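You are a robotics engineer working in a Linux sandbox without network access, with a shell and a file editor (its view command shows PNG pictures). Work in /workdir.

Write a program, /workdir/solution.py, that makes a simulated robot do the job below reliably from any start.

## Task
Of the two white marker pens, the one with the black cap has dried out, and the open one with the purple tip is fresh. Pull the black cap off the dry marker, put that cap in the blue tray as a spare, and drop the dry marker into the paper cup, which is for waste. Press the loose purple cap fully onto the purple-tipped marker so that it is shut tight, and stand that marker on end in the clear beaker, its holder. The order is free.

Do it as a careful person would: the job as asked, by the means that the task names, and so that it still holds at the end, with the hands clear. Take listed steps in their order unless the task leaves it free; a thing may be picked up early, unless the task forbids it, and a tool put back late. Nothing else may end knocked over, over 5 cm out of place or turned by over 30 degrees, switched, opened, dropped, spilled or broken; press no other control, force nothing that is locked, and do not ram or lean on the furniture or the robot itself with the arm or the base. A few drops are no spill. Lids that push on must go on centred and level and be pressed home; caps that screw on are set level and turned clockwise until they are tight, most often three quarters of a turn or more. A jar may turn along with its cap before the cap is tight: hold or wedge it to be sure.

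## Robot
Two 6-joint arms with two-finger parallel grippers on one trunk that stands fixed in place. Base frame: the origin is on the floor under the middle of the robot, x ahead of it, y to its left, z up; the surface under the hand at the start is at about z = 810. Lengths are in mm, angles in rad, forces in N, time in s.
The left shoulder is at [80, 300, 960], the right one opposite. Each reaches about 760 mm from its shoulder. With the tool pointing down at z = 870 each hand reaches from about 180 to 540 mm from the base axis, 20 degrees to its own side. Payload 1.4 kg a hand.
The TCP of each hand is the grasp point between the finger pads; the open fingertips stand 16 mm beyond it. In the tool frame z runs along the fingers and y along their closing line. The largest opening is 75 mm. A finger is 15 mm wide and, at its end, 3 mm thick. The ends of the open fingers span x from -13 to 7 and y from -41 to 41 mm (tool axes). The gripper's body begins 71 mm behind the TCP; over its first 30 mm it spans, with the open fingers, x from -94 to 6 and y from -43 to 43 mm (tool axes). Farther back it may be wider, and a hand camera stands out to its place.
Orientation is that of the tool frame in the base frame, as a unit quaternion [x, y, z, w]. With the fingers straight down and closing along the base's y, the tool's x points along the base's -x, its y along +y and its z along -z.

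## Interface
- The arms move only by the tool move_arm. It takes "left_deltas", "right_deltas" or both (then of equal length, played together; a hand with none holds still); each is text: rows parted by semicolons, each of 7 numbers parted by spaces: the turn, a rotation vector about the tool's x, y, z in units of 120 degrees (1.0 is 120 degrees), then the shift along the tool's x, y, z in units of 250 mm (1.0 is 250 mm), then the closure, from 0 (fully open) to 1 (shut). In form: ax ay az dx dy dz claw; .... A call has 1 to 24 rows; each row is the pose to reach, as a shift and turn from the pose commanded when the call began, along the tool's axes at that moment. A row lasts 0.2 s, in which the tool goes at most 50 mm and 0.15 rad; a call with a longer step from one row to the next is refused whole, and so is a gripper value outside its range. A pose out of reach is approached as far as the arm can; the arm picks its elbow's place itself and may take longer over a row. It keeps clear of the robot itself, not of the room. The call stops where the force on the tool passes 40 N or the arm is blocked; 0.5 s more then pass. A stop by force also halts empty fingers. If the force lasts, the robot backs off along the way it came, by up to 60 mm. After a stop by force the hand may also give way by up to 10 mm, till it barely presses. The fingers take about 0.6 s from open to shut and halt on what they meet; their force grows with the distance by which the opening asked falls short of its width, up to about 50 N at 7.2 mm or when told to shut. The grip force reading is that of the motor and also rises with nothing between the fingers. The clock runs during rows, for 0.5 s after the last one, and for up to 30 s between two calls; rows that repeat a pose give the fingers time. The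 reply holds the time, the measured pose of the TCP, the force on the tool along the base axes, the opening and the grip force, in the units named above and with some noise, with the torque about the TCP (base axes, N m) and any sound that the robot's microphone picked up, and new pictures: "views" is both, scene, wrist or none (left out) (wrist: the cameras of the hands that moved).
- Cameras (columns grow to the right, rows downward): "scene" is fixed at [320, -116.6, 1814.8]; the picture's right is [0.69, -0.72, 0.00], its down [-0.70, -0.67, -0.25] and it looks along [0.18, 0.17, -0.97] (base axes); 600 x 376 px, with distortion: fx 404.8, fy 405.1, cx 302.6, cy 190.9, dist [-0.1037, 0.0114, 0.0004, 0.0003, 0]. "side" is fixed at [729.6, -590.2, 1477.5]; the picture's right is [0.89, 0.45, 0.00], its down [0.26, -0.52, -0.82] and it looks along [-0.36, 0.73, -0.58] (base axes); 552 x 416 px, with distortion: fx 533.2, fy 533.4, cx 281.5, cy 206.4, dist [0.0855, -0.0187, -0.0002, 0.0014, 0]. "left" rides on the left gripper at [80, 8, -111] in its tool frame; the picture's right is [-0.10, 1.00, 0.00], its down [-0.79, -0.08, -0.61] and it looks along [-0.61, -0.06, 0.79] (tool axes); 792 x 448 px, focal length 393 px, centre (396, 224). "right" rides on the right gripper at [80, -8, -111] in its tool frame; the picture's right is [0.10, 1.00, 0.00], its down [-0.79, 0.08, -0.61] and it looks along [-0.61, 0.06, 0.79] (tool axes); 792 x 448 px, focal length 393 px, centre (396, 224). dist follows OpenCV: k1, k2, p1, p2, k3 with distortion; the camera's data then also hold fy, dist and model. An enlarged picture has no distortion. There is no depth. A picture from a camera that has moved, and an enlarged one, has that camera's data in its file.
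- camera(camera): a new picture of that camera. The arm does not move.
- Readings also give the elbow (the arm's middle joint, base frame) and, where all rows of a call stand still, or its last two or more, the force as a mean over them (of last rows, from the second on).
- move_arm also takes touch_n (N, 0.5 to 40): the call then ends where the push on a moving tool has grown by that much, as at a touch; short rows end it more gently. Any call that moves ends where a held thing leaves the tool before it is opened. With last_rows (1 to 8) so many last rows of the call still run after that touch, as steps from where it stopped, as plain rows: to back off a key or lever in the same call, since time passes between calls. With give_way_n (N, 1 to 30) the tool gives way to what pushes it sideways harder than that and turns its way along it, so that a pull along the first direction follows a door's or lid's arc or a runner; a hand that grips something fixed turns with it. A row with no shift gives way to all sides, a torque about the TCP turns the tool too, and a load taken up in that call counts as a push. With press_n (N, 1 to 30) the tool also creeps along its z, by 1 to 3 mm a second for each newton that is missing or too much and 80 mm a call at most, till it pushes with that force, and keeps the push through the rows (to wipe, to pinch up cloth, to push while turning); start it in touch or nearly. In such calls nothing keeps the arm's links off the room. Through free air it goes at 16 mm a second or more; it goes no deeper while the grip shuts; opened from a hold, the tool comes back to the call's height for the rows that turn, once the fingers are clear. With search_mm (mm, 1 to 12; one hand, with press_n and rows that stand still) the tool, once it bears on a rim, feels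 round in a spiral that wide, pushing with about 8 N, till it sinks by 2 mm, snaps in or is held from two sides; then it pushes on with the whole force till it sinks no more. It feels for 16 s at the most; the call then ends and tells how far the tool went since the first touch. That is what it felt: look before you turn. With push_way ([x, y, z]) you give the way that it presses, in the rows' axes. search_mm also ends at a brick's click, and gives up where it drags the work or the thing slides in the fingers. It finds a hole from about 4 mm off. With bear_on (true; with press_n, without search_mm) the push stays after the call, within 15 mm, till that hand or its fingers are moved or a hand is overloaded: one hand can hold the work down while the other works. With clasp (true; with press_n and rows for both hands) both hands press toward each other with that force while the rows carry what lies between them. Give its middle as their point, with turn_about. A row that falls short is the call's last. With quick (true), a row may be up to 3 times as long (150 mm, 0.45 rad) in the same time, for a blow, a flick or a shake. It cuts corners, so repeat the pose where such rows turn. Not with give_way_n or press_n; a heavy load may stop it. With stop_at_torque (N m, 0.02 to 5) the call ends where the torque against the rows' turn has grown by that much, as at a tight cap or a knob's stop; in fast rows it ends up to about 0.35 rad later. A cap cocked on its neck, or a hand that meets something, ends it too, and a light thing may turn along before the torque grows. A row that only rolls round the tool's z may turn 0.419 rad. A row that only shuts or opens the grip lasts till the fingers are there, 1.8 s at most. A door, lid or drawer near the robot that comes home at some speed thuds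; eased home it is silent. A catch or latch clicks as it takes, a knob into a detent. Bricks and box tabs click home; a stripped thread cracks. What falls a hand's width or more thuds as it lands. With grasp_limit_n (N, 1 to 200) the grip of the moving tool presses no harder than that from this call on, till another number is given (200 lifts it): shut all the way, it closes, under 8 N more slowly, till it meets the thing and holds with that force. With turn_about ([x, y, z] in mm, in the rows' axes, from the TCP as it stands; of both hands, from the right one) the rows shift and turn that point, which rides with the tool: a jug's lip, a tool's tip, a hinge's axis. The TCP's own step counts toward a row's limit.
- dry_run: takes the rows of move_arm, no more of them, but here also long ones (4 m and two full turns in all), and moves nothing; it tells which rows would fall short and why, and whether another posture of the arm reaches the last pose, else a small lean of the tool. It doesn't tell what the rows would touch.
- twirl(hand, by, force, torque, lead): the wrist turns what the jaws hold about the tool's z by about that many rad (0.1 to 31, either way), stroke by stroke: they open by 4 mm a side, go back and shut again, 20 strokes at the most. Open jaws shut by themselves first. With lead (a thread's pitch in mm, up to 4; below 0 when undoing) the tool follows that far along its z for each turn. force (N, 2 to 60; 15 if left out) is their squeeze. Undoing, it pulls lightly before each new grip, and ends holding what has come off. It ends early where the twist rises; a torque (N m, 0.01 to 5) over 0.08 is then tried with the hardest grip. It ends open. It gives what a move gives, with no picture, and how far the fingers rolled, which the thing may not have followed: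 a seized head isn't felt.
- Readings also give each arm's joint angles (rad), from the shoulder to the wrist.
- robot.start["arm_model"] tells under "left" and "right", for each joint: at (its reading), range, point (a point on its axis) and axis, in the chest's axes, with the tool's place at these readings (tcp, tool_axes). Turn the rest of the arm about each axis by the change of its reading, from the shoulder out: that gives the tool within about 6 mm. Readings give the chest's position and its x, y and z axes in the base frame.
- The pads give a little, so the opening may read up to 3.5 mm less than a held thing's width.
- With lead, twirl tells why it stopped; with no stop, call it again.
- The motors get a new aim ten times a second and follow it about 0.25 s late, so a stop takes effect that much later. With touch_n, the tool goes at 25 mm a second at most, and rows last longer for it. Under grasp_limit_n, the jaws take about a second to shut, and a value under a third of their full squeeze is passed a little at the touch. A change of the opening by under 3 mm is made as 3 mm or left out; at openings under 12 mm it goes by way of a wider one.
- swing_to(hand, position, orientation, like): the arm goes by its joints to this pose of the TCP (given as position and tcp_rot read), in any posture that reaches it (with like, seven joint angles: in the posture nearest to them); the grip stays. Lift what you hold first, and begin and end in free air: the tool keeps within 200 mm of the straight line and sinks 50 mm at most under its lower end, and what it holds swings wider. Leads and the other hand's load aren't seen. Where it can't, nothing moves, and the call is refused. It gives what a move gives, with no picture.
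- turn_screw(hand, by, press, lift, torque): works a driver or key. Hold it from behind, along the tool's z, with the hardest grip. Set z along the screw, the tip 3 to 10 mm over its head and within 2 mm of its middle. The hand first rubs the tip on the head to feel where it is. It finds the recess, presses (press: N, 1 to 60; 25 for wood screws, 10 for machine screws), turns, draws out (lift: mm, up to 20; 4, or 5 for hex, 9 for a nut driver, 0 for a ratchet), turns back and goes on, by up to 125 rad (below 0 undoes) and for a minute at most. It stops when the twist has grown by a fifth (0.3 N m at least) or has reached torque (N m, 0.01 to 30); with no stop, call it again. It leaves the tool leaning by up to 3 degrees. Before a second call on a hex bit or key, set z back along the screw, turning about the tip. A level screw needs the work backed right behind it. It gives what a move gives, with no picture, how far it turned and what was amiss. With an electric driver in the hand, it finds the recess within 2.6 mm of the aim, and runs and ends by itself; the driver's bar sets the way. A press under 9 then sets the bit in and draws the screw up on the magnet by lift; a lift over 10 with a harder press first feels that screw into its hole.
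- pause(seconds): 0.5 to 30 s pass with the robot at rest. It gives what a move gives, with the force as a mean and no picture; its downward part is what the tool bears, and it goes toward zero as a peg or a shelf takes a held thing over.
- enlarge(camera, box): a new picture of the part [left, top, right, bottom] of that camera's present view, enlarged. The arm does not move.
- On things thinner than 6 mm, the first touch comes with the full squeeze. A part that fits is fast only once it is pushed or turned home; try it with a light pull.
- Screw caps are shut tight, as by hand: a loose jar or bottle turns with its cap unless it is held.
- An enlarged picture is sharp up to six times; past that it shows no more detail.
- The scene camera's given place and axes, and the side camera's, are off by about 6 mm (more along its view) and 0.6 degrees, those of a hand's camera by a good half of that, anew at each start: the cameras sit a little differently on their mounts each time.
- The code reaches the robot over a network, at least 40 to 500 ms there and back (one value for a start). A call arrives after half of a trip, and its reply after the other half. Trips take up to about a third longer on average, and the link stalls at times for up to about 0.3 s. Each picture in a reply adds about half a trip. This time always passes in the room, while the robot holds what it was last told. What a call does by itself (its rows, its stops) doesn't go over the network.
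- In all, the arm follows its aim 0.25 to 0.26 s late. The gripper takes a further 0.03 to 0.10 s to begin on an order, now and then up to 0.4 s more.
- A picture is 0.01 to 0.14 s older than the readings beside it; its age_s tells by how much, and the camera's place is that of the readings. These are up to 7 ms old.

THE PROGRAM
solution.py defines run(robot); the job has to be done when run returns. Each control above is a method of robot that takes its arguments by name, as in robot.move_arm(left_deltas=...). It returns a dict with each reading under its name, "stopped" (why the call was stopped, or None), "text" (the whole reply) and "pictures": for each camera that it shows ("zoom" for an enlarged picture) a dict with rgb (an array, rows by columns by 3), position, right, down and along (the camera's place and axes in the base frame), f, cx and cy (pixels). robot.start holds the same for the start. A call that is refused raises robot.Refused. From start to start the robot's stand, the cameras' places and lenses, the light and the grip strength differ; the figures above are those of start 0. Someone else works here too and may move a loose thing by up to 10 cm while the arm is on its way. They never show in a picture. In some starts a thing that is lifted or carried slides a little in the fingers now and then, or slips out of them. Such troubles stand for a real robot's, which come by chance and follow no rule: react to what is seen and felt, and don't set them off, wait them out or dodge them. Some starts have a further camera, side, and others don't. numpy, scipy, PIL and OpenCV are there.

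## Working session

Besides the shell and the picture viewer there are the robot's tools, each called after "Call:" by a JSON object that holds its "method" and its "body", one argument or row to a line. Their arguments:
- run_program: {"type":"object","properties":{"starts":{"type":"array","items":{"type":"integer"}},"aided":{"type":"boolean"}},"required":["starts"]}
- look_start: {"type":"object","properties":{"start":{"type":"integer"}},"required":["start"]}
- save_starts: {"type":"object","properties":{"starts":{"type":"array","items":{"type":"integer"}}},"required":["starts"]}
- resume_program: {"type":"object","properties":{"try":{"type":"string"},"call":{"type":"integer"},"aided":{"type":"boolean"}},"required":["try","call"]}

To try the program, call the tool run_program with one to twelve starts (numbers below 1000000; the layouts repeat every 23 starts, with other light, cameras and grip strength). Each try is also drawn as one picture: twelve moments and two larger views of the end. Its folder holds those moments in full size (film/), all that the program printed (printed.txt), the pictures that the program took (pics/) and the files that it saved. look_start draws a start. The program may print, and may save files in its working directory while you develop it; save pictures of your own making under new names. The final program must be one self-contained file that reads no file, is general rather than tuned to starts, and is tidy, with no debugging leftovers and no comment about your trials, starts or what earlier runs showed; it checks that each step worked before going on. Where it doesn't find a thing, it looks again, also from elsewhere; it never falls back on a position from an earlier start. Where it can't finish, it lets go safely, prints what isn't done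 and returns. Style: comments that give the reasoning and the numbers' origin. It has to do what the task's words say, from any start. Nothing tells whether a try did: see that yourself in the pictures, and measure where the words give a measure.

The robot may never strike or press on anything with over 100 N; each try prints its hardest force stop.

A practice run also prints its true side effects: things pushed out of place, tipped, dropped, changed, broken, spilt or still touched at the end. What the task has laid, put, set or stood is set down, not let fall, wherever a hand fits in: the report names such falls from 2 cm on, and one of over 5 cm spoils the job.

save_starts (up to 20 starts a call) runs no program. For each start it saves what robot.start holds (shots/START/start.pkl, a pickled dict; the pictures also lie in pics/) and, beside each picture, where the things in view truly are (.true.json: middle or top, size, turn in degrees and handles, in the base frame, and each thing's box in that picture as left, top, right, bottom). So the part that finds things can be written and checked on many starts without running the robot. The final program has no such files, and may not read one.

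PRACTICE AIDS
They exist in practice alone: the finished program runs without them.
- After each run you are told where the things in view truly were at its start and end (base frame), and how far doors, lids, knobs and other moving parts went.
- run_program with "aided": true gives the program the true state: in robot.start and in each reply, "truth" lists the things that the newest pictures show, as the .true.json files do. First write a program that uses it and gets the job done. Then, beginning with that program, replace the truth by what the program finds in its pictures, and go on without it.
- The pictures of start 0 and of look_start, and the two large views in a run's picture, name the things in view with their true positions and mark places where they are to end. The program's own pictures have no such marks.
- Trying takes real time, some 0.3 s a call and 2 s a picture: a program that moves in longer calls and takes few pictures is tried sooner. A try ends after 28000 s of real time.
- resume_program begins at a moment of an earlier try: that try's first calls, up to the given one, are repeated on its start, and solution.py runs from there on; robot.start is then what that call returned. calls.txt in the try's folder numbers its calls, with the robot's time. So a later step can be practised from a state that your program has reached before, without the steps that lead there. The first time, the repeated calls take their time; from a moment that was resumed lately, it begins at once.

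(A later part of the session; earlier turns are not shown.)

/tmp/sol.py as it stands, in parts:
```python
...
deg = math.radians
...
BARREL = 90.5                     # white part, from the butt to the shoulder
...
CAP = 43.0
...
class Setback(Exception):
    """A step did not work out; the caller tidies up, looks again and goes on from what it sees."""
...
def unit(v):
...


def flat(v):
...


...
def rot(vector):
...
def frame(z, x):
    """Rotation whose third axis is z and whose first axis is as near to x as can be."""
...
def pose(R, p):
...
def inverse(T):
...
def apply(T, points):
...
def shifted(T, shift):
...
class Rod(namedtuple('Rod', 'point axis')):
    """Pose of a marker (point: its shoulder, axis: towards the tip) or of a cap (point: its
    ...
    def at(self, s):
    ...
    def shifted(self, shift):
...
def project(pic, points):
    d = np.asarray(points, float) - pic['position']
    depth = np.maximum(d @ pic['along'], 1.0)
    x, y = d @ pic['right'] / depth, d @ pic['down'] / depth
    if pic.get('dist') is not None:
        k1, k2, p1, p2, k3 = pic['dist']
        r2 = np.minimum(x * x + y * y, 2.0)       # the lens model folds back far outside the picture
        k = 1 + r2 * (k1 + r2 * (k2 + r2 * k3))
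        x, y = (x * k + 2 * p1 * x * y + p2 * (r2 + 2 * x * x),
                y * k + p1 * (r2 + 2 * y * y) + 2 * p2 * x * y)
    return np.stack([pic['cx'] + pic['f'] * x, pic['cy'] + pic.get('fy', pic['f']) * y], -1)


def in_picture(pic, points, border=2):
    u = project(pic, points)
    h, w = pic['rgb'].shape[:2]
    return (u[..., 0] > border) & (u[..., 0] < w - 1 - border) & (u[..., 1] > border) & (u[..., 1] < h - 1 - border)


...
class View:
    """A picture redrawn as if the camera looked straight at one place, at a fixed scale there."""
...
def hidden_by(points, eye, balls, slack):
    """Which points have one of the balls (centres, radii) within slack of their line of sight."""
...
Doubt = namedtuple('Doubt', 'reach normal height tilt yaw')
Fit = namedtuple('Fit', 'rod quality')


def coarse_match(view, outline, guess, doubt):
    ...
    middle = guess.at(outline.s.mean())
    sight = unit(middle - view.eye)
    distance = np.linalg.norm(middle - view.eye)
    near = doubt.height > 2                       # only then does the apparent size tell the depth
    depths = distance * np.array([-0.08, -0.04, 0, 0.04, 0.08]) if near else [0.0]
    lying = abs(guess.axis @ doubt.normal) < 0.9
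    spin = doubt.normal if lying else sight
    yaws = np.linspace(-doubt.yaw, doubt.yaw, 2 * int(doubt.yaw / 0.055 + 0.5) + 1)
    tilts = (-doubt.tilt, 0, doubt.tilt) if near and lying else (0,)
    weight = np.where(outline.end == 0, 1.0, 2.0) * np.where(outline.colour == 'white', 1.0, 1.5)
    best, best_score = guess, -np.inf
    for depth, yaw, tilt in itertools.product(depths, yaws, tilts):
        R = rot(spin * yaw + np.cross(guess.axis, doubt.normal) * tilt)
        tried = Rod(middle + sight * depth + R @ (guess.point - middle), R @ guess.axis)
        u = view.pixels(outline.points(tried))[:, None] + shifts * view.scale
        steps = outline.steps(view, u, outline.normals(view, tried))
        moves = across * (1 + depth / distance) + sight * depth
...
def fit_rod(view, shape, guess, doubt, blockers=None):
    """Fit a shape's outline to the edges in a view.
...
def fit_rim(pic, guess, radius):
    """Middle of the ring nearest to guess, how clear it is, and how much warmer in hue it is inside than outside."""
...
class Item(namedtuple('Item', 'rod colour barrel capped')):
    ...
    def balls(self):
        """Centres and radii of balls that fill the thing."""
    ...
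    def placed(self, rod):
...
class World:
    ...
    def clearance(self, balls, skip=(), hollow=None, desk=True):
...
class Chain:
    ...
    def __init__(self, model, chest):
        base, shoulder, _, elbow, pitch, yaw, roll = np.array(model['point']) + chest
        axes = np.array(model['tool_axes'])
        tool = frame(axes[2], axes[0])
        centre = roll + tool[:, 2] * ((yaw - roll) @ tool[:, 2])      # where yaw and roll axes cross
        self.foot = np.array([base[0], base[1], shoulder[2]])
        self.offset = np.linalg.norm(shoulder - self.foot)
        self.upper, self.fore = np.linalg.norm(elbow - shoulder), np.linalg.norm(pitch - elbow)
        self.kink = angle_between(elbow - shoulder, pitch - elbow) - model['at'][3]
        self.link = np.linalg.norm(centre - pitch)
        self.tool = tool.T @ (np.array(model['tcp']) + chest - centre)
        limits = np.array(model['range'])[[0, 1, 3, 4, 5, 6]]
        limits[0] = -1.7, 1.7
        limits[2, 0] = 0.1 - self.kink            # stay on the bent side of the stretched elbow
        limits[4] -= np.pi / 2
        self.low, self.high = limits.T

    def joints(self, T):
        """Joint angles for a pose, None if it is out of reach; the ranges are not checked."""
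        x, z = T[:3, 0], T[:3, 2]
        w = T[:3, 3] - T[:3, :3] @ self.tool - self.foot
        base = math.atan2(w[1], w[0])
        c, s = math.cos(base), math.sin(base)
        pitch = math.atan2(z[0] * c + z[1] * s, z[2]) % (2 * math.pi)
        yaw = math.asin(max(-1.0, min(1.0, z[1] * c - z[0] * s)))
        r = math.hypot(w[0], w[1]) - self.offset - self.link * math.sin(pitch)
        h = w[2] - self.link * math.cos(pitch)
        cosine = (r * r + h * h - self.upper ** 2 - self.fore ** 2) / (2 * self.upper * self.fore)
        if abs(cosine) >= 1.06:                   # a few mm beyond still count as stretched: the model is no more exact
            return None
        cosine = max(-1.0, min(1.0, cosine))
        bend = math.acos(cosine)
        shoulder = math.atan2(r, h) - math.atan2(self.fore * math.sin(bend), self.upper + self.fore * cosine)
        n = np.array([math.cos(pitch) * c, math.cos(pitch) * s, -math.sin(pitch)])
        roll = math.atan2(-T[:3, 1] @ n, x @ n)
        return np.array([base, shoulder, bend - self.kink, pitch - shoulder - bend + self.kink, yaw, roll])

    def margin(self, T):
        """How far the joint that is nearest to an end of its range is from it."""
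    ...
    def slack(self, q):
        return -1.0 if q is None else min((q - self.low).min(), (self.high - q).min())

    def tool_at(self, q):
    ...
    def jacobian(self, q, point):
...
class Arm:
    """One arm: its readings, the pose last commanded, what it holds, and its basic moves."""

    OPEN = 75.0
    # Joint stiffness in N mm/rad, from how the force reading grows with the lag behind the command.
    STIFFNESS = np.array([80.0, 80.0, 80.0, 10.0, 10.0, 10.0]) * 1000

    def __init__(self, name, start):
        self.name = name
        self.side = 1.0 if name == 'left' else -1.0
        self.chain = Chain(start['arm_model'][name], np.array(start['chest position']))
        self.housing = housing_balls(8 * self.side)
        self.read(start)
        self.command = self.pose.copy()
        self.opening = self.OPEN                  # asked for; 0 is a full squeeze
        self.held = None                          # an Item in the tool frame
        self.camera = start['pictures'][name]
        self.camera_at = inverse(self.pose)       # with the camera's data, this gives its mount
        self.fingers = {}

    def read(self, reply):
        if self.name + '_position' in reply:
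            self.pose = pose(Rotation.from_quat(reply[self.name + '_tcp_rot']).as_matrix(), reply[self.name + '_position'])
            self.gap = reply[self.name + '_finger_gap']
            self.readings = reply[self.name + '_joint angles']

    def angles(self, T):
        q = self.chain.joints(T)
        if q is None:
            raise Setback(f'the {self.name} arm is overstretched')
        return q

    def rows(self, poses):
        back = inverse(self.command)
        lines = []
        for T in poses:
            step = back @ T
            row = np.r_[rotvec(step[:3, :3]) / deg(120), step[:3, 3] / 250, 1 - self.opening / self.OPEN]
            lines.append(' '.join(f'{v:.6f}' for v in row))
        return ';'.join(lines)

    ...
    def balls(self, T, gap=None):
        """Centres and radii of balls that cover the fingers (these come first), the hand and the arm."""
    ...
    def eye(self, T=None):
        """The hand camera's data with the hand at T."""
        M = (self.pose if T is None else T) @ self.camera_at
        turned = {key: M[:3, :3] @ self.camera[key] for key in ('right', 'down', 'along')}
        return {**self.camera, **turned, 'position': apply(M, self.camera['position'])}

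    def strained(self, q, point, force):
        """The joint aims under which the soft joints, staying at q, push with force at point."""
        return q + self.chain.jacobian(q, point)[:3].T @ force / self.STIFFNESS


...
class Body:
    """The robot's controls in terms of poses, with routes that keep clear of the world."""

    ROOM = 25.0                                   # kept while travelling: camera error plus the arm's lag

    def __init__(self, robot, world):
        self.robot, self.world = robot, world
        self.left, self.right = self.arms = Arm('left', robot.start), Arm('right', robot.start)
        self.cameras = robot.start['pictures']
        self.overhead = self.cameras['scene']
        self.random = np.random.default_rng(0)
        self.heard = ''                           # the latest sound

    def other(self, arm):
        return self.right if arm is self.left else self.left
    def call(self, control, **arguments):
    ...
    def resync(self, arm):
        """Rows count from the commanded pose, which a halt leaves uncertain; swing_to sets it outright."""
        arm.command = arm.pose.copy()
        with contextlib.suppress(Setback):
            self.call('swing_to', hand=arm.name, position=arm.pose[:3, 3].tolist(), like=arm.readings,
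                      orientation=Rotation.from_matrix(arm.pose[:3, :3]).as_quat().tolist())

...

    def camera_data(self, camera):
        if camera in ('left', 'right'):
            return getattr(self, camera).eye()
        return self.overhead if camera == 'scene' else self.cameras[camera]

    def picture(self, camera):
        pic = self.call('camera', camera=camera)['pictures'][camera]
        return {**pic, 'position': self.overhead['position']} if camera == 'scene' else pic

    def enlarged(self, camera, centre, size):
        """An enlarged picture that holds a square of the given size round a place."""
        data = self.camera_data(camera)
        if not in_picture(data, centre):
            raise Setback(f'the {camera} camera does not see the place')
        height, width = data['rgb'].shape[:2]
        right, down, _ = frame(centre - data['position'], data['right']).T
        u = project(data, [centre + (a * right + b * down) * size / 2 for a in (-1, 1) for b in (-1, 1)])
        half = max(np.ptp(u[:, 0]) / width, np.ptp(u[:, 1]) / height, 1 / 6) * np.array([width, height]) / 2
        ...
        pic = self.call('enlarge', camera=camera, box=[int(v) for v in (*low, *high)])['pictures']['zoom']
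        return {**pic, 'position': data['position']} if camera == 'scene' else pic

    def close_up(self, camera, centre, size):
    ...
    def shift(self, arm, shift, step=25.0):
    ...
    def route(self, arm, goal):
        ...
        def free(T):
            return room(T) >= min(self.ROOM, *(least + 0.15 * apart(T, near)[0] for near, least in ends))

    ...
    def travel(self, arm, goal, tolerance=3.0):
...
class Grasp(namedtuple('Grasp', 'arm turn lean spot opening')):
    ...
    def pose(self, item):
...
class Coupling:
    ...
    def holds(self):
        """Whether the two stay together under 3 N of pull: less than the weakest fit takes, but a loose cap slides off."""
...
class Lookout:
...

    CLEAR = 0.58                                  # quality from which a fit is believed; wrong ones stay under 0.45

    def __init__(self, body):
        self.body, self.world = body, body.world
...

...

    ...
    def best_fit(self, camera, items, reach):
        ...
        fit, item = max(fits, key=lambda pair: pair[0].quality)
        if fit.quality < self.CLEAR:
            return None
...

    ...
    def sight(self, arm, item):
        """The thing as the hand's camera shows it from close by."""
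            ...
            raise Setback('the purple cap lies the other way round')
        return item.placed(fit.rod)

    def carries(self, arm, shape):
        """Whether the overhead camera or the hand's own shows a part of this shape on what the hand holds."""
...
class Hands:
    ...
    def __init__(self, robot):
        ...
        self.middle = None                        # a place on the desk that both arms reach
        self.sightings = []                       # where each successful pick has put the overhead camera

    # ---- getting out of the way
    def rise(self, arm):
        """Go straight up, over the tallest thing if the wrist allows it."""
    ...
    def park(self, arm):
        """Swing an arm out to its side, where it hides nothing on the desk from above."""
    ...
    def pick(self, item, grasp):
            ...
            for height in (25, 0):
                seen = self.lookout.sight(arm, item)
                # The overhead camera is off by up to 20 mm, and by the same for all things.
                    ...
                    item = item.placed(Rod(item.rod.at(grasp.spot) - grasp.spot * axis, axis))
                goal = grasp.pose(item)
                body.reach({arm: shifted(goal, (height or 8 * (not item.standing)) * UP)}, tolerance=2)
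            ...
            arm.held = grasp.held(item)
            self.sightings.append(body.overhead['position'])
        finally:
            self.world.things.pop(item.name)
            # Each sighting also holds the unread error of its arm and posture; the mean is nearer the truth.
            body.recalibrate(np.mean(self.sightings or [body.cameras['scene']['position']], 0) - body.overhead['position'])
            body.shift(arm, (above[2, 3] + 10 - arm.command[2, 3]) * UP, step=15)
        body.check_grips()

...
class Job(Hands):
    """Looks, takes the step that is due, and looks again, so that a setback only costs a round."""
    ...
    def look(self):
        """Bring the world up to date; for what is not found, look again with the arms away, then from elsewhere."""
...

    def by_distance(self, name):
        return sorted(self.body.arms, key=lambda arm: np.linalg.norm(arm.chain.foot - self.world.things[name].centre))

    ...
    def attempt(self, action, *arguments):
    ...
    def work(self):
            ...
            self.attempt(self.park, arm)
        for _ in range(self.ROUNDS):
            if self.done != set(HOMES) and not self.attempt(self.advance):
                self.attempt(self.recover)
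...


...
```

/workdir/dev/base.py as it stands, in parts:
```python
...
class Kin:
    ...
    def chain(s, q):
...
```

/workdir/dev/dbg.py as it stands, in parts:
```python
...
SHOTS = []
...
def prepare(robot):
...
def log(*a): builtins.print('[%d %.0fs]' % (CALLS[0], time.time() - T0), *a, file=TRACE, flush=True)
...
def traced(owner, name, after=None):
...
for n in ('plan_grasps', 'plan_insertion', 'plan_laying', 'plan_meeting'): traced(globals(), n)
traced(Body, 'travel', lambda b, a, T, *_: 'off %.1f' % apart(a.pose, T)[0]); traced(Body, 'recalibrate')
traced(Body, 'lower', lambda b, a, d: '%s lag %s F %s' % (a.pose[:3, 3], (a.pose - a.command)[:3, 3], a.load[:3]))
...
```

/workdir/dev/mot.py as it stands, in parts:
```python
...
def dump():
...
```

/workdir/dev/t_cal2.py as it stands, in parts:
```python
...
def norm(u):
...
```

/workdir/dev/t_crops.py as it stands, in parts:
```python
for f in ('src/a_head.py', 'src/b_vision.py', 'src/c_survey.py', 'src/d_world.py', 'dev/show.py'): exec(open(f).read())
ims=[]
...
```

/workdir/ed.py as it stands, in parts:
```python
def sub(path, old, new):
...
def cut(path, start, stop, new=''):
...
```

```bash
cd /workdir && cp -r src src_v1 && python - <<'E'
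from ed import *
sub('a', '''def in_picture(pic''', '''def camera_pose(pic):
    return pose(np.column_stack([pic['right'], pic['down'], pic['along']]), pic['position'])


def mounted(pic, C):
    """A picture, or a camera's data, with the camera at the pose C."""
    return {**pic, 'right': C[:3, 0], 'down': C[:3, 1], 'along': C[:3, 2], 'position': C[:3, 3]}


def in_picture(pic''') if 'def in_picture(pic' in open('src/a_head.py').read() else sub('b', '''def in_picture(pic''', '''def camera_pose(pic):
    return pose(np.column_stack([pic['right'], pic['down'], pic['along']]), pic['position'])


def mounted(pic, C):
    """A picture, or a camera's data, with the camera at the pose C."""
    return {**pic, 'right': C[:3, 0], 'down': C[:3, 1], 'along': C[:3, 2], 'position': C[:3, 3]}


def in_picture(pic''')
sub('e', '''        self.low, self.high = limits.T

    def joints(self, T):
        """Joint angles for a pose, None if it is out of reach; the ranges are not checked."""''',
'''        self.low, self.high = limits.T
        self.offsets = np.zeros(6)                # the true joint angles less those that the motors read

    def joints(self, T, stretch=1.06):
        """Joint angles for a pose, None if it is out of reach; the ranges are not checked."""''')
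sub('e', "if abs(cosine) >= 1.06:                   #", "if abs(cosine) >= stretch:                #")
sub('e', '''        return -1.0 if q is None else min((q - self.low).min(), (self.high - q).min())
''', '''        return -1.0 if q is None else min((q - self.offsets - self.low).min(), (self.high - q + self.offsets).min())

    def turned(self, T, change):
        """Where the tool goes from T if the joints turn by change."""
        q = self.joints(T, np.inf)
        return self.tool_at(q + change) @ inverse(self.tool_at(q)) @ T

    def true(self, T):
        return self.turned(T, self.offsets)

    def as_read(self, T):
        return self.turned(T, -self.offsets)
''')
sub('e', '''        self.camera_at = inverse(self.pose)       # with the camera's data, this gives its mount
''', '''        self.mount = inverse(self.pose) @ camera_pose(self.camera)
''')
sub('e', '''            self.pose = pose(Rotation.from_quat(reply[self.name + '_tcp_rot']).as_matrix(), reply[self.name + '_position'])
''', '''            self.reading = pose(Rotation.from_quat(reply[self.name + '_tcp_rot']).as_matrix(), reply[self.name + '_position'])
            self.pose = self.chain.true(self.reading)
''')
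sub('e', '''    def angles(self, T):''', '''    def adjust(self, offsets, mount):
        aim = self.chain.as_read(self.command)
        self.chain.offsets, self.mount = offsets, mount
        self.pose, self.command = self.chain.true(self.reading), self.chain.true(aim)

    def angles(self, T):''')
sub('e', '''        back = inverse(self.command)
''', '''        back = inverse(self.chain.as_read(self.command))
''')
sub('e', "step = back @ T", "step = back @ self.chain.as_read(T)")
cut('e', "        M = (self.pose if T is None else T) @ self.camera_at", "\n    def strained", '''        return mounted(self.camera, (self.pose if T is None else T) @ self.mount)
''')
sub('e', '"""One arm: its readings, the pose last commanded, what it holds, and its basic moves."""', '"""One arm: its pose and the pose last commanded, both corrected for the joints\' offsets, and what it holds."""')
cut('f', "            self.call('swing_to'", "    def camera_data", '''            self.call('swing_to', hand=arm.name, position=arm.reading[:3, 3].tolist(), like=arm.readings,
                      orientation=Rotation.from_matrix(arm.reading[:3, :3]).as_quat().tolist())

''')
sub('f', '''        return {**pic, 'position': self.overhead['position']} if camera == 'scene' else pic
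''', '''        return mounted(pic, camera_pose(self.camera_data(camera)))
''')
sub('f', '''        return {**pic, 'position': data['position']} if camera == 'scene' else pic
''', '''        return mounted(pic, camera_pose(self.camera_data(camera)))
''')
sub('f', '''    ROOM = 25.0                                   # kept while travelling: camera error plus the arm's lag

''', '')
sub('f', '''        self.heard = ''                           # the latest sound
''', '''        self.heard = ''                           # the latest sound
        self.room = 50.0                          # kept while travelling: the arm's lag, and its error until calibrated
''')
sub('f', "min(self.ROOM,", "min(self.room,")
# pick without the shifting of the world
sub('j', '''        self.sightings = []                       # where each successful pick has put the overhead camera
''', '')
cut('j', "                seen = self.lookout.sight(arm, item)", "                goal = grasp.pose(item)", '''                item = self.lookout.sight(arm, item)
''')
sub('j', '''            self.sightings.append(body.overhead['position'])
''', '')
cut('j', "            # Each sighting also holds", "            body.shift(arm, (above")
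sub('j', '''        for _ in range(self.ROUNDS):
''', '''        self.attempt(self.calibrate)
        for _ in range(self.ROUNDS):
''')
sub('j', '''    def by_distance(self, name):''', '''    def calibrate(self):
        self.look()
        calibration = Calibration(self.body)
        for arm in self.body.arms:
            self.attempt(calibration.examine, arm)
            self.park(arm)
        self.world.things, self.world.bounds, self.body.room = {}, None, 25.0

    def by_distance(self, name):''')
sub('i', '''        return item.placed(fit.rod)

    def carries''', '''        # One camera tells depth only roughly, but the thing rests on the desk.
        middle, axis = fit.rod.at(sum(item.span) / 2), item.rod.axis if item.standing else flat(fit.rod.axis)
        middle += (middle - view.eye) * (item.centre[2] - middle[2]) / (middle - view.eye)[2]
        return item.placed(Rod(middle - sum(item.span) / 2 * axis, axis))

    def carries''')
E
cat > src/g_calibrate.py <<'E'
# ---------------------------------------------------------------- calibration

def landmarks(thing):
    """Points of a thing that pictures show exactly: a marker's ends, the middle of a cap or of a rim."""
    if isinstance(thing, Item) and thing.barrel:
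        return thing.rod.at(np.array([-BARREL, CAP * thing.capped]))
    return thing.centre[None]


class Calibration:
    """Finds what the readings leave out: a fixed offset in each joint, and how the cameras truly sit.

    Uncorrected, these put the two hands up to 40 mm out of agreement. The things on the desk serve as
    landmarks: only under the right corrections do views from above and from several postures of both
    arms agree on where they are.
    """

    # Usual errors, after the robot's description: of the joints, and of a camera's place and axes.
    JOINTS = np.radians([1.5, 1.0, 1.0, 2.5, 2.0, 2.0])
    SEAT = np.repeat([6.0, deg(0.6)], 3)
    SEARCH = (60, 40, 25, 20, 20)                 # how far off things may appear in one view after the other

    def __init__(self, body):
        self.body = body
        self.things = [thing for thing in body.world.things.values() if not isinstance(thing, Tray)]
        self.places = np.vstack([np.zeros((0, 3))] + [landmarks(thing) for thing in self.things])
        self.owners = np.repeat(np.arange(len(self.things)), [len(landmarks(thing)) for thing in self.things])
        self.given = {None: camera_pose(body.overhead), **{arm: arm.mount for arm in body.arms}}
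        # The unknowns, each as a multiple of its usual size.
        self.sizes = np.r_[self.SEAT, np.tile(np.r_[self.SEAT / 3, self.JOINTS], 2), np.full(2 * len(self.places), 30.0)]
        self.unknowns = np.zeros(len(self.sizes))
        self.views = []
        self.note(None, body.overhead, np.arange(len(self.places)), self.places)

    def note(self, arm, pic, indices, points):
        """Keep the directions in which a camera (arm is None for the overhead one) has seen landmarks."""
        rays = apply(inverse(camera_pose(pic)), points)
        self.views.append((arm, arm and arm.reading, indices, rays / np.linalg.norm(rays, axis=1)[:, None]))

    def unpack(self, unknowns):
        """The cameras' seats and the joints' offsets, by arm, and the landmarks' places."""
        overhead, left, left_joints, right, right_joints, shifts = np.split(unknowns * self.sizes, range(6, 31, 6))
        seats = {key: self.given[key] @ pose(rot(error[3:]), error[:3]) for key, error in zip(self.given, (overhead, left, right))}
        return seats, dict(zip(self.body.arms, (left_joints, right_joints))), self.places + shifts.reshape(-1, 2) @ np.eye(2, 3)

    def misses(self, unknowns):
        """By how many mm each ray passes its landmark."""
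        seats, offsets, places = self.unpack(unknowns)
        misses = []
        for arm, reading, indices, rays in self.views:
            C = arm.chain.turned(reading, offsets[arm]) @ seats[arm] if arm else seats[None]
            misses.append(np.cross(apply(inverse(C), places[indices]), rays))
        return np.vstack(misses)

    def solve(self):
        """Least squares that trust far misses less and less, since a thing may have been moved meanwhile."""
        identity = np.eye(len(self.unknowns))
        for scale in (30, 10, 4, 2, 2):
            misses = self.misses(self.unknowns)
            weights = 1 / np.sqrt(1 + np.sum(misses ** 2, 1, keepdims=True) / scale ** 2)
            slopes = np.array([((self.misses(self.unknowns + 1e-4 * e) - misses) * weights).ravel() / 1e-4 for e in identity])
            self.unknowns -= np.linalg.solve(slopes @ slopes.T + identity, slopes @ (misses * weights).ravel() + self.unknowns)
        seats, offsets, _ = self.unpack(self.unknowns)
        self.body.overhead = mounted(self.body.overhead, seats[None])
        for arm in self.body.arms:
            arm.adjust(offsets[arm], seats[arm])

    def visible(self, arm, T, points):
        eye = arm.eye(T)
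        return in_picture(eye, points, 30) & ~hidden_by(points, eye['position'], arm.balls(T), 10)

    def viewpoints(self, arm):
        """Hand poses from which many landmarks show, each with the information that it gives on the offsets."""
        random, found = self.body.random, []
        for _ in range(6000):
            eye = self.places.mean(0) + random.uniform([-220, -250, 200], [20, 250, 330])
            target = self.places.mean(0) + random.uniform([-100, -150, 0], [100, 150, 0])
            T = pose(frame(target - eye, random.normal(size=3)), eye) @ inverse(arm.mount)
            if arm.chain.margin(T) > 0.15 and len(found) < 150 and self.body.world.clearance(arm.balls(T)) > self.body.room + 5:
                points = self.places[self.visible(arm, T, self.places)]
                slopes = [np.cross(unit(p - eye), arm.chain.jacobian(arm.angles(T), p)[:3].T).T * self.JOINTS for p in points]
                if len(points) > len(self.places) / 2:
                    found.append((T, np.vstack(slopes).T @ np.vstack(slopes)))
        return found

    def observe(self, arm, search):
        """Note the landmarks that the hand's camera shows; tells whether there were any."""
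        taken, views = self.body.picture(arm.name), len(self.views)
        shifts = self.unpack(self.unknowns)[2] - self.places
        # Markers and caps first: they can be found from afar, and then the rims are near their expected places.
        for kind in (Item, Vessel):
            pic = mounted(taken, camera_pose(arm.eye()))
            for k, thing in enumerate(self.things):
                indices = np.flatnonzero(self.owners == k)
                thing = thing.shifted(shifts[indices].mean(0))
                if not isinstance(thing, kind) or not self.visible(arm, arm.pose, landmarks(thing)).any():
                    continue
                if kind is Item:
                    view = View(pic, thing.centre, np.ptp(thing.span) + 2 * search + 20, 3.0)
                    fit = fit_rod(view, thing.shape, thing.rod, Doubt(search, None, 15, 0.03, 0.11), arm.balls(arm.pose))
                    seen, clear = thing.placed(fit.rod), fit.quality > CLEAR
                else:
                    centre, clarity, _ = fit_rim(pic, thing.centre, thing.radius)
                    seen, clear = thing._replace(centre=centre), clarity > 0.3 and len(self.views) > views
                shows = self.visible(arm, arm.pose, landmarks(seen))
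                if clear and shows.any():
                    self.note(arm, pic, indices[shows], landmarks(seen)[shows])
            self.solve()
        return len(self.views) > views

    def examine(self, arm):
        """Take an arm through the postures that add most to what is known of it."""
        options, known, search = self.viewpoints(arm), np.eye(6), list(self.SEARCH)
        for _ in range(min(2 * len(search), len(options))):
            T, information = options.pop(int(np.argmax([np.linalg.slogdet(known + added)[1] for _, added in options])))
            with contextlib.suppress(Setback):
                self.body.travel(arm, T, tolerance=30)
                if self.observe(arm, search.pop(0) if False else search[0]):
                    known += information
                    del search[0]
            if not search:
                return
        raise Setback(f'the {arm.name} camera found too few landmarks')


E
python - <<'E'
import os
os.chdir('/workdir')
from ed import *
sub('src/g_calibrate.py', "search.pop(0) if False else search[0]", "search[0]")
sub('src/i_lookout.py', '''    CLEAR = 0.58                                  # quality from which a fit is believed; wrong ones stay under 0.45

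''', '')
s = open('src/i_lookout.py').read().replace('self.CLEAR', 'CLEAR'); open('src/i_lookout.py', 'w').write(s)
sub('b', "Fit = namedtuple('Fit', 'rod quality')\n", "Fit = namedtuple('Fit', 'rod quality')\nCLEAR = 0.58                      # quality from which a fit is believed; wrong ones seldom pass 0.5\n")
sub('b', "tilts = (-doubt.tilt, 0, doubt.tilt) if near and lying else (0,)", "tilts = (-doubt.tilt, 0, doubt.tilt) if near and lying and doubt.tilt > 0.04 else (0,)")
os.rename('src/g_calibrate.py', 'src/fz_calibrate.py')
sub('dev/dbg.py', "; traced(Body, 'recalibrate')", "")
E
cat > mk.sh <<'E'
cat src/[a-z]*_*.py dev/dbg.py "$@" > solution.py
cat src/[a-z]*_*.py > /tmp/sol.py
E
ls src; cat >> dev/dbg.py <<'E'
_solve = Calibration.solve
def _solve2(self):
    _solve(self); m = np.linalg.norm(self.misses(self.unknowns), axis=1)
    log('   solve n=%d rms %.2f max %.1f' % (len(m), np.sqrt(np.mean(m ** 2)), m.max()), *[np.degrees(a.chain.offsets) for a in self.body.arms], 'fit#%d' % len(SHOTS))
Calibration.solve = _solve2
traced(Job, 'calibrate')
E
cat > dev/exp14.py <<'E'
def run(robot):
    """Calibrate, then go on taking views as a hold-out."""
    prepare(robot); j = Job(robot); b = j.body
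    for arm in b.arms: j.rise(arm); j.park(arm)
    j.look()
    cal = Calibration(b)
    Calibration.SEARCH = (60, 40, 25, 20, 20, 20, 20, 20, 20, 20)
    for arm in b.arms:
        j.attempt(cal.examine, arm); j.park(arm)
    log('places', cal.unpack(cal.unknowns)[2])
    log('misses', np.linalg.norm(cal.misses(cal.unknowns), axis=1))
    pickle.dump(dict(start={k: v for k, v in robot.start.items() if k != 'truth'}, views=[(a and a.name, *r) for a, *r in cal.views], things=[(type(t).__name__, tuple(tuple(x) if isinstance(x, Rod) else x for x in t)) for t in cal.things]), open('cal.pkl', 'wb'))
E
sh mk.sh dev/exp14.py; python -c "import solution"
```

```text
a_head.py
b_vision.py
c_survey.py
d_world.py
e_arm.py
f_body.py
fz_calibrate.py
g_plan.py
h_couple.py
i_lookout.py
j_job.py
```

Call:
{"method": "run_program", "body": {
  "starts": [8,5]
}}

```text
start 8: the program ran to its end; ended at 277 s after 87 calls; force stops 0; side effects: none; picture: runs/021_start8/film.png
truly, at the start (base frame, mm): marker middle [420.0, 161.0, 819.0], turned 0.0 degrees; paper cup middle [570.0, 110.0, 866.0], turned 0.0 degrees; marker middle [450.0, -89.0, 819.0], turned 0.0 degrees; beaker middle [510.0, -170.0, 875.0], turned 0.0 degrees; experiment module middle [540.0, -390.0, 860.0], turned 0.0 degrees; first desk right drawer middle [492.0, -230.0, 691.0], slid to 0.0 (shut 0.0, open 320.0); marker cap middle [420.0, 108.0, 819.0], turned 0.0 degrees; parts tray middle [500.0, 430.0, 845.0], turned 90.0 degrees; marker cap middle [410.0, 70.0, 831.0], turned 0.0 degrees; first desk left drawer middle [492.0, 370.0, 691.0], slid to 0.0 (shut 0.0, open 320.0); first power console direct voltage knob middle [701.0, -280.0, 930.0], turned to 0.0 degrees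 (shut 0.0, open 240.0); first power console direct current switch middle [705.0, -180.0, 910.0], turned to -7.0 degrees (shut -7.0, open 7.0); first power console voltage knob middle [701.0, 330.0, 925.0], turned to -0.0 degrees (shut 0.0, open 228.0)
truly, at the end (base frame, mm): marker middle [420.0, 161.0, 819.0], turned 0.0 degrees; paper cup middle [570.0, 110.0, 866.0], turned 0.0 degrees; marker middle [450.0, -89.0, 819.0], turned 0.0 degrees; beaker middle [510.0, -170.0, 875.0], turned 0.0 degrees; parts tray middle [500.0, 430.0, 845.0], turned 90.0 degrees; experiment module middle [540.0, -390.0, 860.0], turned 0.0 degrees; first desk left drawer middle [492.0, 370.0, 691.0], slid to 0.0 (shut 0.0, open 320.0)
truly, parts that move: first desk right drawer slides from 0 (shut) to 320 (open) mm: 0 at the start, 0 to 0 on the way, 0 at the end; first desk left drawer slides from 0 (shut) to 320 (open) mm: 0 at the start, 0 to 0 on the way, 0 at the end; first power console direct voltage knob turns from 0 (shut) to 240 (open) degrees: 0 at the start, 0 to 0 on the way, 0 at the end; first power console direct current switch turns from -7 (shut) to 7 (open) degrees: -7 at the start, -7 to -7 on the way, -7 at the end; first power console voltage knob turns from 0 (shut) to 228 (open) degrees: -0 at the start, -0 to -0 on the way, -0 at the end; first voltmeter input switch turns from -7 (shut) to 7 (open) degrees: -7 at the start, -7 to -7 on the way, -7 at the end; first contactor module stop button slides from 0 (shut) to 3 (open) mm: -0 at the start, -0 to -0 on the way, -0 at the end; first resistance box hundreds knob turns from 0 (shut) to 270 (open) degrees: 270 at the start, 270 to 270 on the way, 270 at the end

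start 5: the program ran to its end; ended at 231 s after 66 calls; force stops 0; side effects: none; picture: runs/021_start5/film.png
truly, at the start (base frame, mm): marker middle [420.0, 161.0, 819.0], turned 0.0 degrees; paper cup middle [570.0, 110.0, 866.0], turned 0.0 degrees; marker middle [450.0, -89.0, 819.0], turned 0.0 degrees; beaker middle [510.0, -170.0, 875.0], turned 0.0 degrees; experiment module middle [540.0, -390.0, 860.0], turned 0.0 degrees; first desk right drawer middle [492.0, -230.0, 691.0], slid to 0.0 (shut 0.0, open 320.0); marker cap middle [420.0, 108.0, 819.0], turned 0.0 degrees; parts tray middle [500.0, 430.0, 845.0], turned 90.0 degrees; marker cap middle [410.0, 70.0, 831.0], turned 0.0 degrees; first desk left drawer middle [492.0, 370.0, 691.0], slid to 0.0 (shut 0.0, open 320.0); first power console direct voltage knob middle [701.0, -280.0, 930.0], turned to 0.0 degrees (shut 0.0, open 240.0); first power console direct current switch middle [705.0, -180.0, 910.0], turned to -7.0 degrees (shut -7.0, open 7.0); first power console voltage knob middle [701.0, 330.0, 925.0], turned to -0.0 degrees (shut 0.0, open 228.0)
truly, at the end (base frame, mm): marker middle [420.0, 161.0, 819.0], turned 0.0 degrees; paper cup middle [570.0, 110.0, 866.0], turned 0.0 degrees; marker middle [450.0, -89.0, 819.0], turned 0.0 degrees; beaker middle [510.0, -170.0, 875.0], turned 0.0 degrees; parts tray middle [500.0, 430.0, 845.0], turned 90.0 degrees; experiment module middle [540.0, -390.0, 860.0], turned 0.0 degrees; first desk left drawer middle [492.0, 370.0, 691.0], slid to 0.0 (shut 0.0, open 320.0)
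truly, parts that move: first desk right drawer slides from 0 (shut) to 320 (open) mm: 0 at the start, 0 to 0 on the way, 0 at the end; first desk left drawer slides from 0 (shut) to 320 (open) mm: 0 at the start, 0 to 0 on the way, 0 at the end; first power console direct voltage knob turns from 0 (shut) to 240 (open) degrees: 0 at the start, 0 to 0 on the way, 0 at the end; first power console direct current switch turns from -7 (shut) to 7 (open) degrees: -7 at the start, -7 to -7 on the way, -7 at the end; first power console voltage knob turns from 0 (shut) to 228 (open) degrees: -0 at the start, -0 to -0 on the way, -0 at the end; first voltmeter input switch turns from -7 (shut) to 7 (open) degrees: -7 at the start, -7 to -7 on the way, -7 at the end; first resistance box tens knob turns from 0 (shut) to 270 (open) degrees: 0 at the start, 0 to 0 on the way, 0 at the end; first resistance box hundreds knob turns from 0 (shut) to 270 (open) degrees: 270 at the start, 270 to 270 on the way, 270 at the end
```

```bash
cd /workdir && for s in 8 5; do grep -v "rim " runs/021_start$s/trace.txt | cut -c1-200 | grep -v travel; done
```

```text
[4 14s] look 
[31 62s] /look -> None cup:[566. 113. 922.] beaker:[ 505. -166.  940.] tray:[506. 436. 880.] [ 87. 129.] black marker:black marker+ [417.8 134.  819. ] [-0.01 -1.    0.  ] purple marker:purple marker 
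[33 74s]    solve n=12 rms 1.66 max 5.2 [ 0.52 -0.13 -0.07  0.4   0.8  -0.5 ] [0. 0. 0. 0. 0. 0.] fit#18
[33 74s]    solve n=14 rms 1.67 max 5.9 [ 0.43 -0.41 -0.04 -0.16  1.18 -0.29] [0. 0. 0. 0. 0. 0.] fit#18
[36 89s]    solve n=19 rms 1.47 max 5.4 [ 0.64  0.38 -0.27 -0.63  0.93  0.38] [0. 0. 0. 0. 0. 0.] fit#21
[36 90s]    solve n=20 rms 1.42 max 5.1 [ 0.55  0.46 -0.46 -0.32  0.97  0.31] [0. 0. 0. 0. 0. 0.] fit#21
[39 105s]    solve n=24 rms 1.50 max 5.5 [ 0.27 -0.09 -0.17 -0.11  1.15 -0.1 ] [0. 0. 0. 0. 0. 0.] fit#24
[39 105s]    solve n=25 rms 1.53 max 5.1 [ 0.22 -0.19  0.13 -0.65  1.14 -0.01] [0. 0. 0. 0. 0. 0.] fit#24
[42 118s]    solve n=29 rms 1.52 max 5.3 [ 0.07 -0.59  0.83 -1.11  0.89 -0.38] [0. 0. 0. 0. 0. 0.] fit#27
[42 119s]    solve n=31 rms 1.53 max 5.4 [ 0.16 -0.52  0.84 -1.11  0.9  -0.43] [0. 0. 0. 0. 0. 0.] fit#27
[44 128s]    solve n=35 rms 1.61 max 5.8 [-0.08 -0.38  0.47 -0.78  0.94 -0.79] [0. 0. 0. 0. 0. 0.] fit#30
[44 129s]    solve n=36 rms 1.60 max 5.7 [-0.11 -0.33  0.43 -0.72  0.94 -0.8 ] [0. 0. 0. 0. 0. 0.] fit#30
[46 137s]    solve n=40 rms 1.74 max 5.4 [-0.08 -0.34  0.51 -0.73  0.98 -0.7 ] [0. 0. 0. 0. 0. 0.] fit#33
[46 138s]    solve n=42 rms 1.90 max 5.2 [-0.11 -0.41  0.55 -0.81  0.99 -0.61] [0. 0. 0. 0. 0. 0.] fit#33
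[50 156s]    solve n=44 rms 1.95 max 5.4 [-0.16 -0.37  0.36 -0.65  0.87 -0.72] [0. 0. 0. 0. 0. 0.] fit#36
[50 157s]    solve n=45 rms 1.97 max 5.7 [-0.27 -0.34  0.21 -0.59  0.76 -0.85] [0. 0. 0. 0. 0. 0.] fit#36
[52 167s]    solve n=49 rms 1.92 max 6.0 [-0.34 -0.37  0.36 -0.73  0.76 -0.97] [0. 0. 0. 0. 0. 0.] fit#39
[52 168s]    solve n=50 rms 1.91 max 6.0 [-0.3  -0.39  0.33 -0.7   0.78 -0.93] [0. 0. 0. 0. 0. 0.] fit#39
[54 179s]    solve n=54 rms 1.90 max 6.3 [-0.36 -0.4   0.33 -0.67  0.75 -1.06] [0. 0. 0. 0. 0. 0.] fit#42
[54 180s]    solve n=55 rms 1.88 max 6.3 [-0.37 -0.39  0.32 -0.67  0.76 -1.06] [0. 0. 0. 0. 0. 0.] fit#42
[57 197s]    solve n=59 rms 1.94 max 6.1 [-0.36 -0.44  0.47 -0.71  0.73 -1.02] [0. 0. 0. 0. 0. 0.] fit#45
[57 199s]    solve n=60 rms 1.96 max 6.1 [-0.35 -0.41  0.37 -0.67  0.75 -0.98] [0. 0. 0. 0. 0. 0.] fit#45
[62 228s]    solve n=63 rms 1.93 max 6.3 [-0.37 -0.41  0.37 -0.67  0.75 -0.97] [-0.28  0.55  0.56  2.31 -1.66 -2.21] fit#48
[62 229s]    solve n=64 rms 1.92 max 6.2 [-0.33 -0.41  0.37 -0.66  0.75 -0.96] [-0.57  0.67  0.69  1.93 -1.22 -2.54] fit#48
[64 242s]    solve n=69 rms 1.91 max 6.4 [-0.83 -0.41  0.38 -0.67  0.73 -1.03] [-1.62  0.66  0.17  2.47 -0.24 -3.57] fit#51
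[64 244s]    solve n=70 rms 1.90 max 6.5 [-0.87 -0.41  0.39 -0.67  0.74 -1.03] [-1.54  0.65  0.17  2.47 -0.4  -3.45] fit#51
[67 262s]    solve n=74 rms 1.87 max 6.6 [-1.41 -0.4   0.39 -0.66  0.73 -1.06] [-1.87 -0.21  1.17  2.67 -0.59 -3.3 ] fit#54
[67 263s]    solve n=75 rms 1.87 max 6.6 [-1.45 -0.41  0.4  -0.66  0.73 -1.05] [-1.89 -0.07  0.98  2.87 -0.52 -3.37] fit#54
[69 275s]    solve n=80 rms 1.88 max 6.7 [-1.6  -0.42  0.39 -0.66  0.73 -1.04] [-2.06 -0.36  0.73  3.73 -0.3  -3.1 ] fit#57
[69 276s]    solve n=80 rms 1.88 max 6.7 [-1.6  -0.42  0.39 -0.66  0.73 -1.04] [-2.06 -0.36  0.73  3.73 -0.3  -3.1 ] fit#57
[71 288s]    solve n=83 rms 1.93 max 6.5 [-2.09 -0.42  0.44 -0.64  0.73 -1.05] [-2.03  0.31  0.22  4.37 -0.29 -2.4 ] fit#60
[71 289s]    solve n=85 rms 1.93 max 6.6 [-1.98 -0.41  0.42 -0.65  0.72 -1.09] [-1.99  0.15  0.36  4.18 -0.38 -2.59] fit#60
[73 302s]    solve n=88 rms 1.94 max 6.7 [-2.19 -0.4   0.41 -0.65  0.71 -1.13] [-2.06  0.09  0.59  4.23 -0.38 -2.44] fit#62
[73 303s]    solve n=89 rms 1.97 max 6.7 [-2.16 -0.42  0.43 -0.66  0.73 -1.09] [-2.03 -0.01  0.66  4.15 -0.38 -2.48] fit#62
[77 325s]    solve n=93 rms 1.94 max 6.6 [-2.19 -0.43  0.45 -0.66  0.73 -1.07] [-2.   -0.03  0.7   4.17 -0.36 -2.34] fit#65
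[77 327s]    solve n=94 rms 1.93 max 6.5 [-2.14 -0.45  0.47 -0.67  0.74 -1.04] [-1.98 -0.13  0.79  4.05 -0.36 -2.41] fit#65
[79 339s]    solve n=97 rms 1.90 max 6.4 [-2.14 -0.45  0.48 -0.67  0.74 -1.03] [-1.98 -0.13  0.8   4.04 -0.35 -2.42] fit#68
[79 341s]    solve n=97 rms 1.90 max 6.4 [-2.14 -0.45  0.48 -0.67  0.74 -1.03] [-1.98 -0.13  0.8   4.04 -0.35 -2.42] fit#68
[82 359s]    solve n=102 rms 1.87 max 6.4 [-2.15 -0.45  0.49 -0.67  0.74 -1.04] [-1.98 -0.12  0.78  4.06 -0.36 -2.41] fit#71
[82 361s]    solve n=103 rms 1.86 max 6.4 [-2.15 -0.46  0.48 -0.68  0.73 -1.04] [-1.99 -0.13  0.78  4.05 -0.36 -2.45] fit#71
[85 377s]    solve n=107 rms 1.85 max 6.5 [-2.13 -0.46  0.48 -0.68  0.73 -1.04] [-2.   -0.13  0.79  4.03 -0.35 -2.5 ] fit#74
[85 379s]    solve n=108 rms 1.86 max 6.5 [-2.11 -0.47  0.49 -0.69  0.74 -1.02] [-2.   -0.2   0.85  3.98 -0.34 -2.54] fit#74
[87 390s] places [[ 564.33   91.06  922.  ]
 [ 495.97 -185.79  940.  ]
 [ 418.43  207.26  818.93]
 [ 413.69   75.41  818.99]
 [ 439.62  -46.2   818.96]
 [ 436.65 -134.35  819.  ]
 [ 403.25   58.16  831.47]]
[87 390s] misses [1.33 0.31 0.13 1.82 2.96 0.46 0.96 0.95 0.91 6.47 1.92 1.35 1.93 3.35 4.79 0.74 0.77 0.52 0.94 1.19 1.12 0.83 0.93 0.64 1.19 1.18 0.72 1.85 1.63 0.9  3.75 3.24 1.23
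 0.69 0.98 1.44 3.14 1.9  3.29 2.61 4.75 4.06 1.57 0.95 0.82 1.55 0.44 0.69 0.55 0.87 0.61 0.82 1.06 0.49 0.37 0.74 5.   0.34 1.01 3.42 1.69 0.16 1.11 2.69 1.39 0.79
 2.09 1.2  0.74 1.52 1.15 2.36 1.05 0.47 0.96 0.35 0.83 0.89 1.27 0.73 2.38 4.1  2.24 0.44 0.87 3.12 1.26 1.28 2.71 0.56 0.88 2.49 0.47 0.72 0.21 1.43 0.57 1.08 0.74
 0.6  0.28 0.24 0.57 0.4  1.54 1.17 0.97 1.5 ]
[4 12s] look 
[12 24s] /look -> None cup:[571. 111. 922.] beaker:[ 508. -169.  940.] tray:[508. 436. 880.] [ 88. 129.] black marker:black marker+ [420. 133. 819.] [-0.01 -1.   -0.  ] purple marker:purple marker [ 4
[14 34s]    solve n=12 rms 0.25 max 0.5 [-0.14 -0.29 -0.14 -0.14 -0.41  1.64] [0. 0. 0. 0. 0. 0.] fit#6
[14 34s]    solve n=14 rms 0.37 max 0.5 [-0.36 -0.45 -0.04 -0.6   0.05  1.8 ] [0. 0. 0. 0. 0. 0.] fit#6
[17 47s]    solve n=19 rms 0.73 max 2.1 [ 0.09 -0.02  0.15 -0.83 -0.84  2.62] [0. 0. 0. 0. 0. 0.] fit#9
[17 47s]    solve n=20 rms 0.71 max 1.6 [ 0.29 -0.02  0.34 -1.16 -0.97  2.87] [0. 0. 0. 0. 0. 0.] fit#9
[20 62s]    solve n=24 rms 0.73 max 1.9 [ 0.44 -0.36  0.48 -0.99 -1.01  3.06] [0. 0. 0. 0. 0. 0.] fit#12
[20 63s]    solve n=25 rms 0.75 max 1.8 [ 0.35 -0.43  0.56 -1.06 -0.96  2.98] [0. 0. 0. 0. 0. 0.] fit#12
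[23 75s]    solve n=29 rms 0.72 max 1.9 [ 0.3  -0.68  0.7  -0.84 -1.03  2.81] [0. 0. 0. 0. 0. 0.] fit#15
[23 76s]    solve n=31 rms 0.84 max 2.2 [ 0.35 -0.64  0.75 -0.87 -1.03  2.81] [0. 0. 0. 0. 0. 0.] fit#15
[25 85s]    solve n=35 rms 0.97 max 2.1 [ 0.21 -0.56  0.58 -0.73 -1.01  2.59] [0. 0. 0. 0. 0. 0.] fit#18
[25 85s]    solve n=36 rms 1.00 max 2.1 [ 0.18 -0.48  0.47 -0.63 -0.98  2.57] [0. 0. 0. 0. 0. 0.] fit#18
[27 93s]    solve n=40 rms 1.36 max 3.8 [ 0.2  -0.5   0.56 -0.67 -0.95  2.66] [0. 0. 0. 0. 0. 0.] fit#21
[27 93s]    solve n=42 rms 1.50 max 3.6 [ 0.15 -0.54  0.6  -0.72 -0.93  2.78] [0. 0. 0. 0. 0. 0.] fit#21
[30 107s]    solve n=46 rms 1.49 max 3.9 [ 0.14 -0.47  0.52 -0.65 -0.99  2.72] [0. 0. 0. 0. 0. 0.] fit#24
[30 107s]    solve n=47 rms 1.49 max 3.7 [ 0.08 -0.48  0.47 -0.64 -1.    2.7 ] [0. 0. 0. 0. 0. 0.] fit#24
[32 118s]    solve n=51 rms 1.48 max 4.0 [ 0.1  -0.43  0.25 -0.46 -1.04  2.71] [0. 0. 0. 0. 0. 0.] fit#27
[32 119s]    solve n=52 rms 1.48 max 4.0 [ 0.11 -0.43  0.24 -0.45 -1.04  2.71] [0. 0. 0. 0. 0. 0.] fit#27
[35 134s]    solve n=56 rms 1.43 max 4.0 [ 0.07 -0.46  0.29 -0.5  -1.06  2.66] [0. 0. 0. 0. 0. 0.] fit#30
[35 135s]    solve n=57 rms 1.48 max 4.1 [ 0.09 -0.45  0.24 -0.49 -1.05  2.69] [0. 0. 0. 0. 0. 0.] fit#30
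[37 145s]    solve n=61 rms 1.45 max 4.6 [ 0.09 -0.5   0.26 -0.42 -1.05  2.7 ] [0. 0. 0. 0. 0. 0.] fit#33
[37 147s]    solve n=63 rms 1.44 max 4.7 [ 0.1  -0.52  0.27 -0.43 -1.04  2.75] [0. 0. 0. 0. 0. 0.] fit#33
[42 171s]    solve n=66 rms 1.45 max 4.7 [ 0.18 -0.53  0.29 -0.45 -1.05  2.74] [ 0.01 -0.09 -0.19 -1.78  1.73  2.86] fit#36
[42 173s]    solve n=68 rms 1.44 max 4.7 [ 0.57 -0.51  0.26 -0.44 -1.03  2.79] [ 0.53 -0.47 -0.04 -2.02  1.1   3.08] fit#36
[44 186s]    solve n=72 rms 1.43 max 4.5 [ 1.   -0.5   0.26 -0.42 -1.    2.87] [ 0.03  0.1  -0.09 -2.73  1.35  2.06] fit#39
[44 188s]    solve n=73 rms 1.44 max 4.5 [ 1.27 -0.5   0.26 -0.43 -1.    2.89] [ 0.06  0.04  0.15 -3.33  1.46  1.58] fit#39
[47 204s]    solve n=76 rms 1.41 max 4.5 [ 1.24 -0.51  0.27 -0.44 -1.    2.88] [-0.08 -0.18  0.59 -3.52  1.68  1.38] fit#42
[47 205s]    solve n=77 rms 1.41 max 4.5 [ 1.32 -0.5   0.26 -0.44 -1.    2.89] [-0.02 -0.15  0.57 -3.64  1.62  1.38] fit#42
[49 217s]    solve n=82 rms 1.42 max 4.8 [ 1.16 -0.54  0.28 -0.47 -1.01  2.86] [-0.13 -0.15  0.14 -2.8   1.72  1.59] fit#45
[49 219s]    solve n=82 rms 1.42 max 4.8 [ 1.16 -0.54  0.28 -0.47 -1.01  2.86] [-0.13 -0.15  0.14 -2.8   1.72  1.59] fit#45
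[51 230s]    solve n=85 rms 1.42 max 4.8 [ 1.27 -0.55  0.28 -0.47 -1.    2.89] [-0.16 -0.23  0.2  -2.91  1.8   1.47] fit#48
[51 232s]    solve n=86 rms 1.46 max 5.0 [ 1.41 -0.52  0.25 -0.45 -1.02  2.82] [-0.07 -0.32  0.31 -3.12  1.69  1.36] fit#48
[54 246s]    solve n=91 rms 1.50 max 4.9 [ 1.34 -0.53  0.25 -0.42 -0.99  2.92] [-0.05 -0.37  0.31 -2.99  1.76  1.63] fit#51
[54 247s]    solve n=92 rms 1.51 max 5.0 [ 1.4  -0.54  0.26 -0.43 -0.98  2.95] [-0.04 -0.43  0.35 -3.06  1.77  1.56] fit#51
[58 268s]    solve n=96 rms 1.49 max 4.9 [ 1.37 -0.54  0.27 -0.43 -0.97  2.98] [-0.05 -0.42  0.33 -3.02  1.8   1.61] fit#54
[58 270s]    solve n=97 rms 1.49 max 5.0 [ 1.39 -0.55  0.27 -0.43 -0.97  3.  ] [-0.04 -0.47  0.38 -3.07  1.81  1.58] fit#54
[60 282s]    solve n=101 rms 1.48 max 5.0 [ 1.38 -0.55  0.27 -0.42 -0.97  3.  ] [-0.05 -0.46  0.36 -3.03  1.82  1.59] fit#57
[60 284s]    solve n=102 rms 1.48 max 5.0 [ 1.4  -0.56  0.28 -0.43 -0.97  2.99] [-0.05 -0.51  0.39 -3.05  1.81  1.58] fit#57
[63 300s]    solve n=107 rms 1.45 max 5.1 [ 1.42 -0.57  0.29 -0.44 -0.97  3.  ] [-0.04 -0.52  0.39 -3.07  1.78  1.61] fit#60
[63 302s]    solve n=108 rms 1.45 max 4.9 [ 1.4  -0.56  0.28 -0.43 -0.96  3.01] [-0.03 -0.51  0.37 -3.04  1.78  1.65] fit#60
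[65 314s]    solve n=111 rms 1.43 max 4.9 [ 1.39 -0.57  0.29 -0.43 -0.95  3.03] [-0.01 -0.48  0.34 -3.02  1.77  1.7 ] fit#62
[65 317s]    solve n=112 rms 1.43 max 4.9 [ 1.43 -0.57  0.29 -0.43 -0.95  3.04] [-0.01 -0.54  0.4  -3.09  1.76  1.65] fit#62
[66 327s] places [[ 578.89  118.15  922.  ]
 [ 521.51 -163.83  940.  ]
 [ 426.37  228.45  819.06]
 [ 427.05   94.58  818.95]
 [ 457.9   -24.45  818.99]
 [ 458.8  -114.21  818.99]
 [ 417.22   77.35  831.49]]
[66 327s] misses [0.12 1.06 0.11 0.33 1.08 0.13 0.38 2.19 0.71 0.67 0.46 1.47 0.5  1.68 1.07 0.19 2.22 0.52 1.05 2.51 0.73 1.03 0.97 1.35 1.04 0.27 1.15 1.84 1.7  1.31 4.94 0.46 1.82
 1.39 0.89 2.03 2.09 2.45 3.33 1.71 2.54 2.7  1.56 1.95 1.05 1.63 0.4  0.06 1.79 0.55 0.51 0.91 1.72 0.59 0.63 2.23 2.69 1.09 1.31 1.58 0.48 1.17 0.58 1.84 2.11 1.25
 1.87 1.17 0.54 1.14 1.23 1.56 0.93 0.26 1.45 1.17 1.13 1.47 0.61 0.22 0.94 0.48 0.64 1.8  0.59 3.53 1.33 1.42 1.27 1.17 1.44 1.85 0.62 0.42 0.56 0.08 1.02 0.79 2.37
 0.97 0.49 1.25 0.66 1.14 0.35 0.71 0.55 0.8  0.71 0.59 0.38 1.91]
```

```bash
cd /workdir && python mont.py v/m.png 6 260 $(for k in 15 16 17 18 19 20 21 22 23 24 25 26 27 28 29 30 31 32; do echo runs/021_start8/fit0$k.png; done)
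```

```text
(no output)
```

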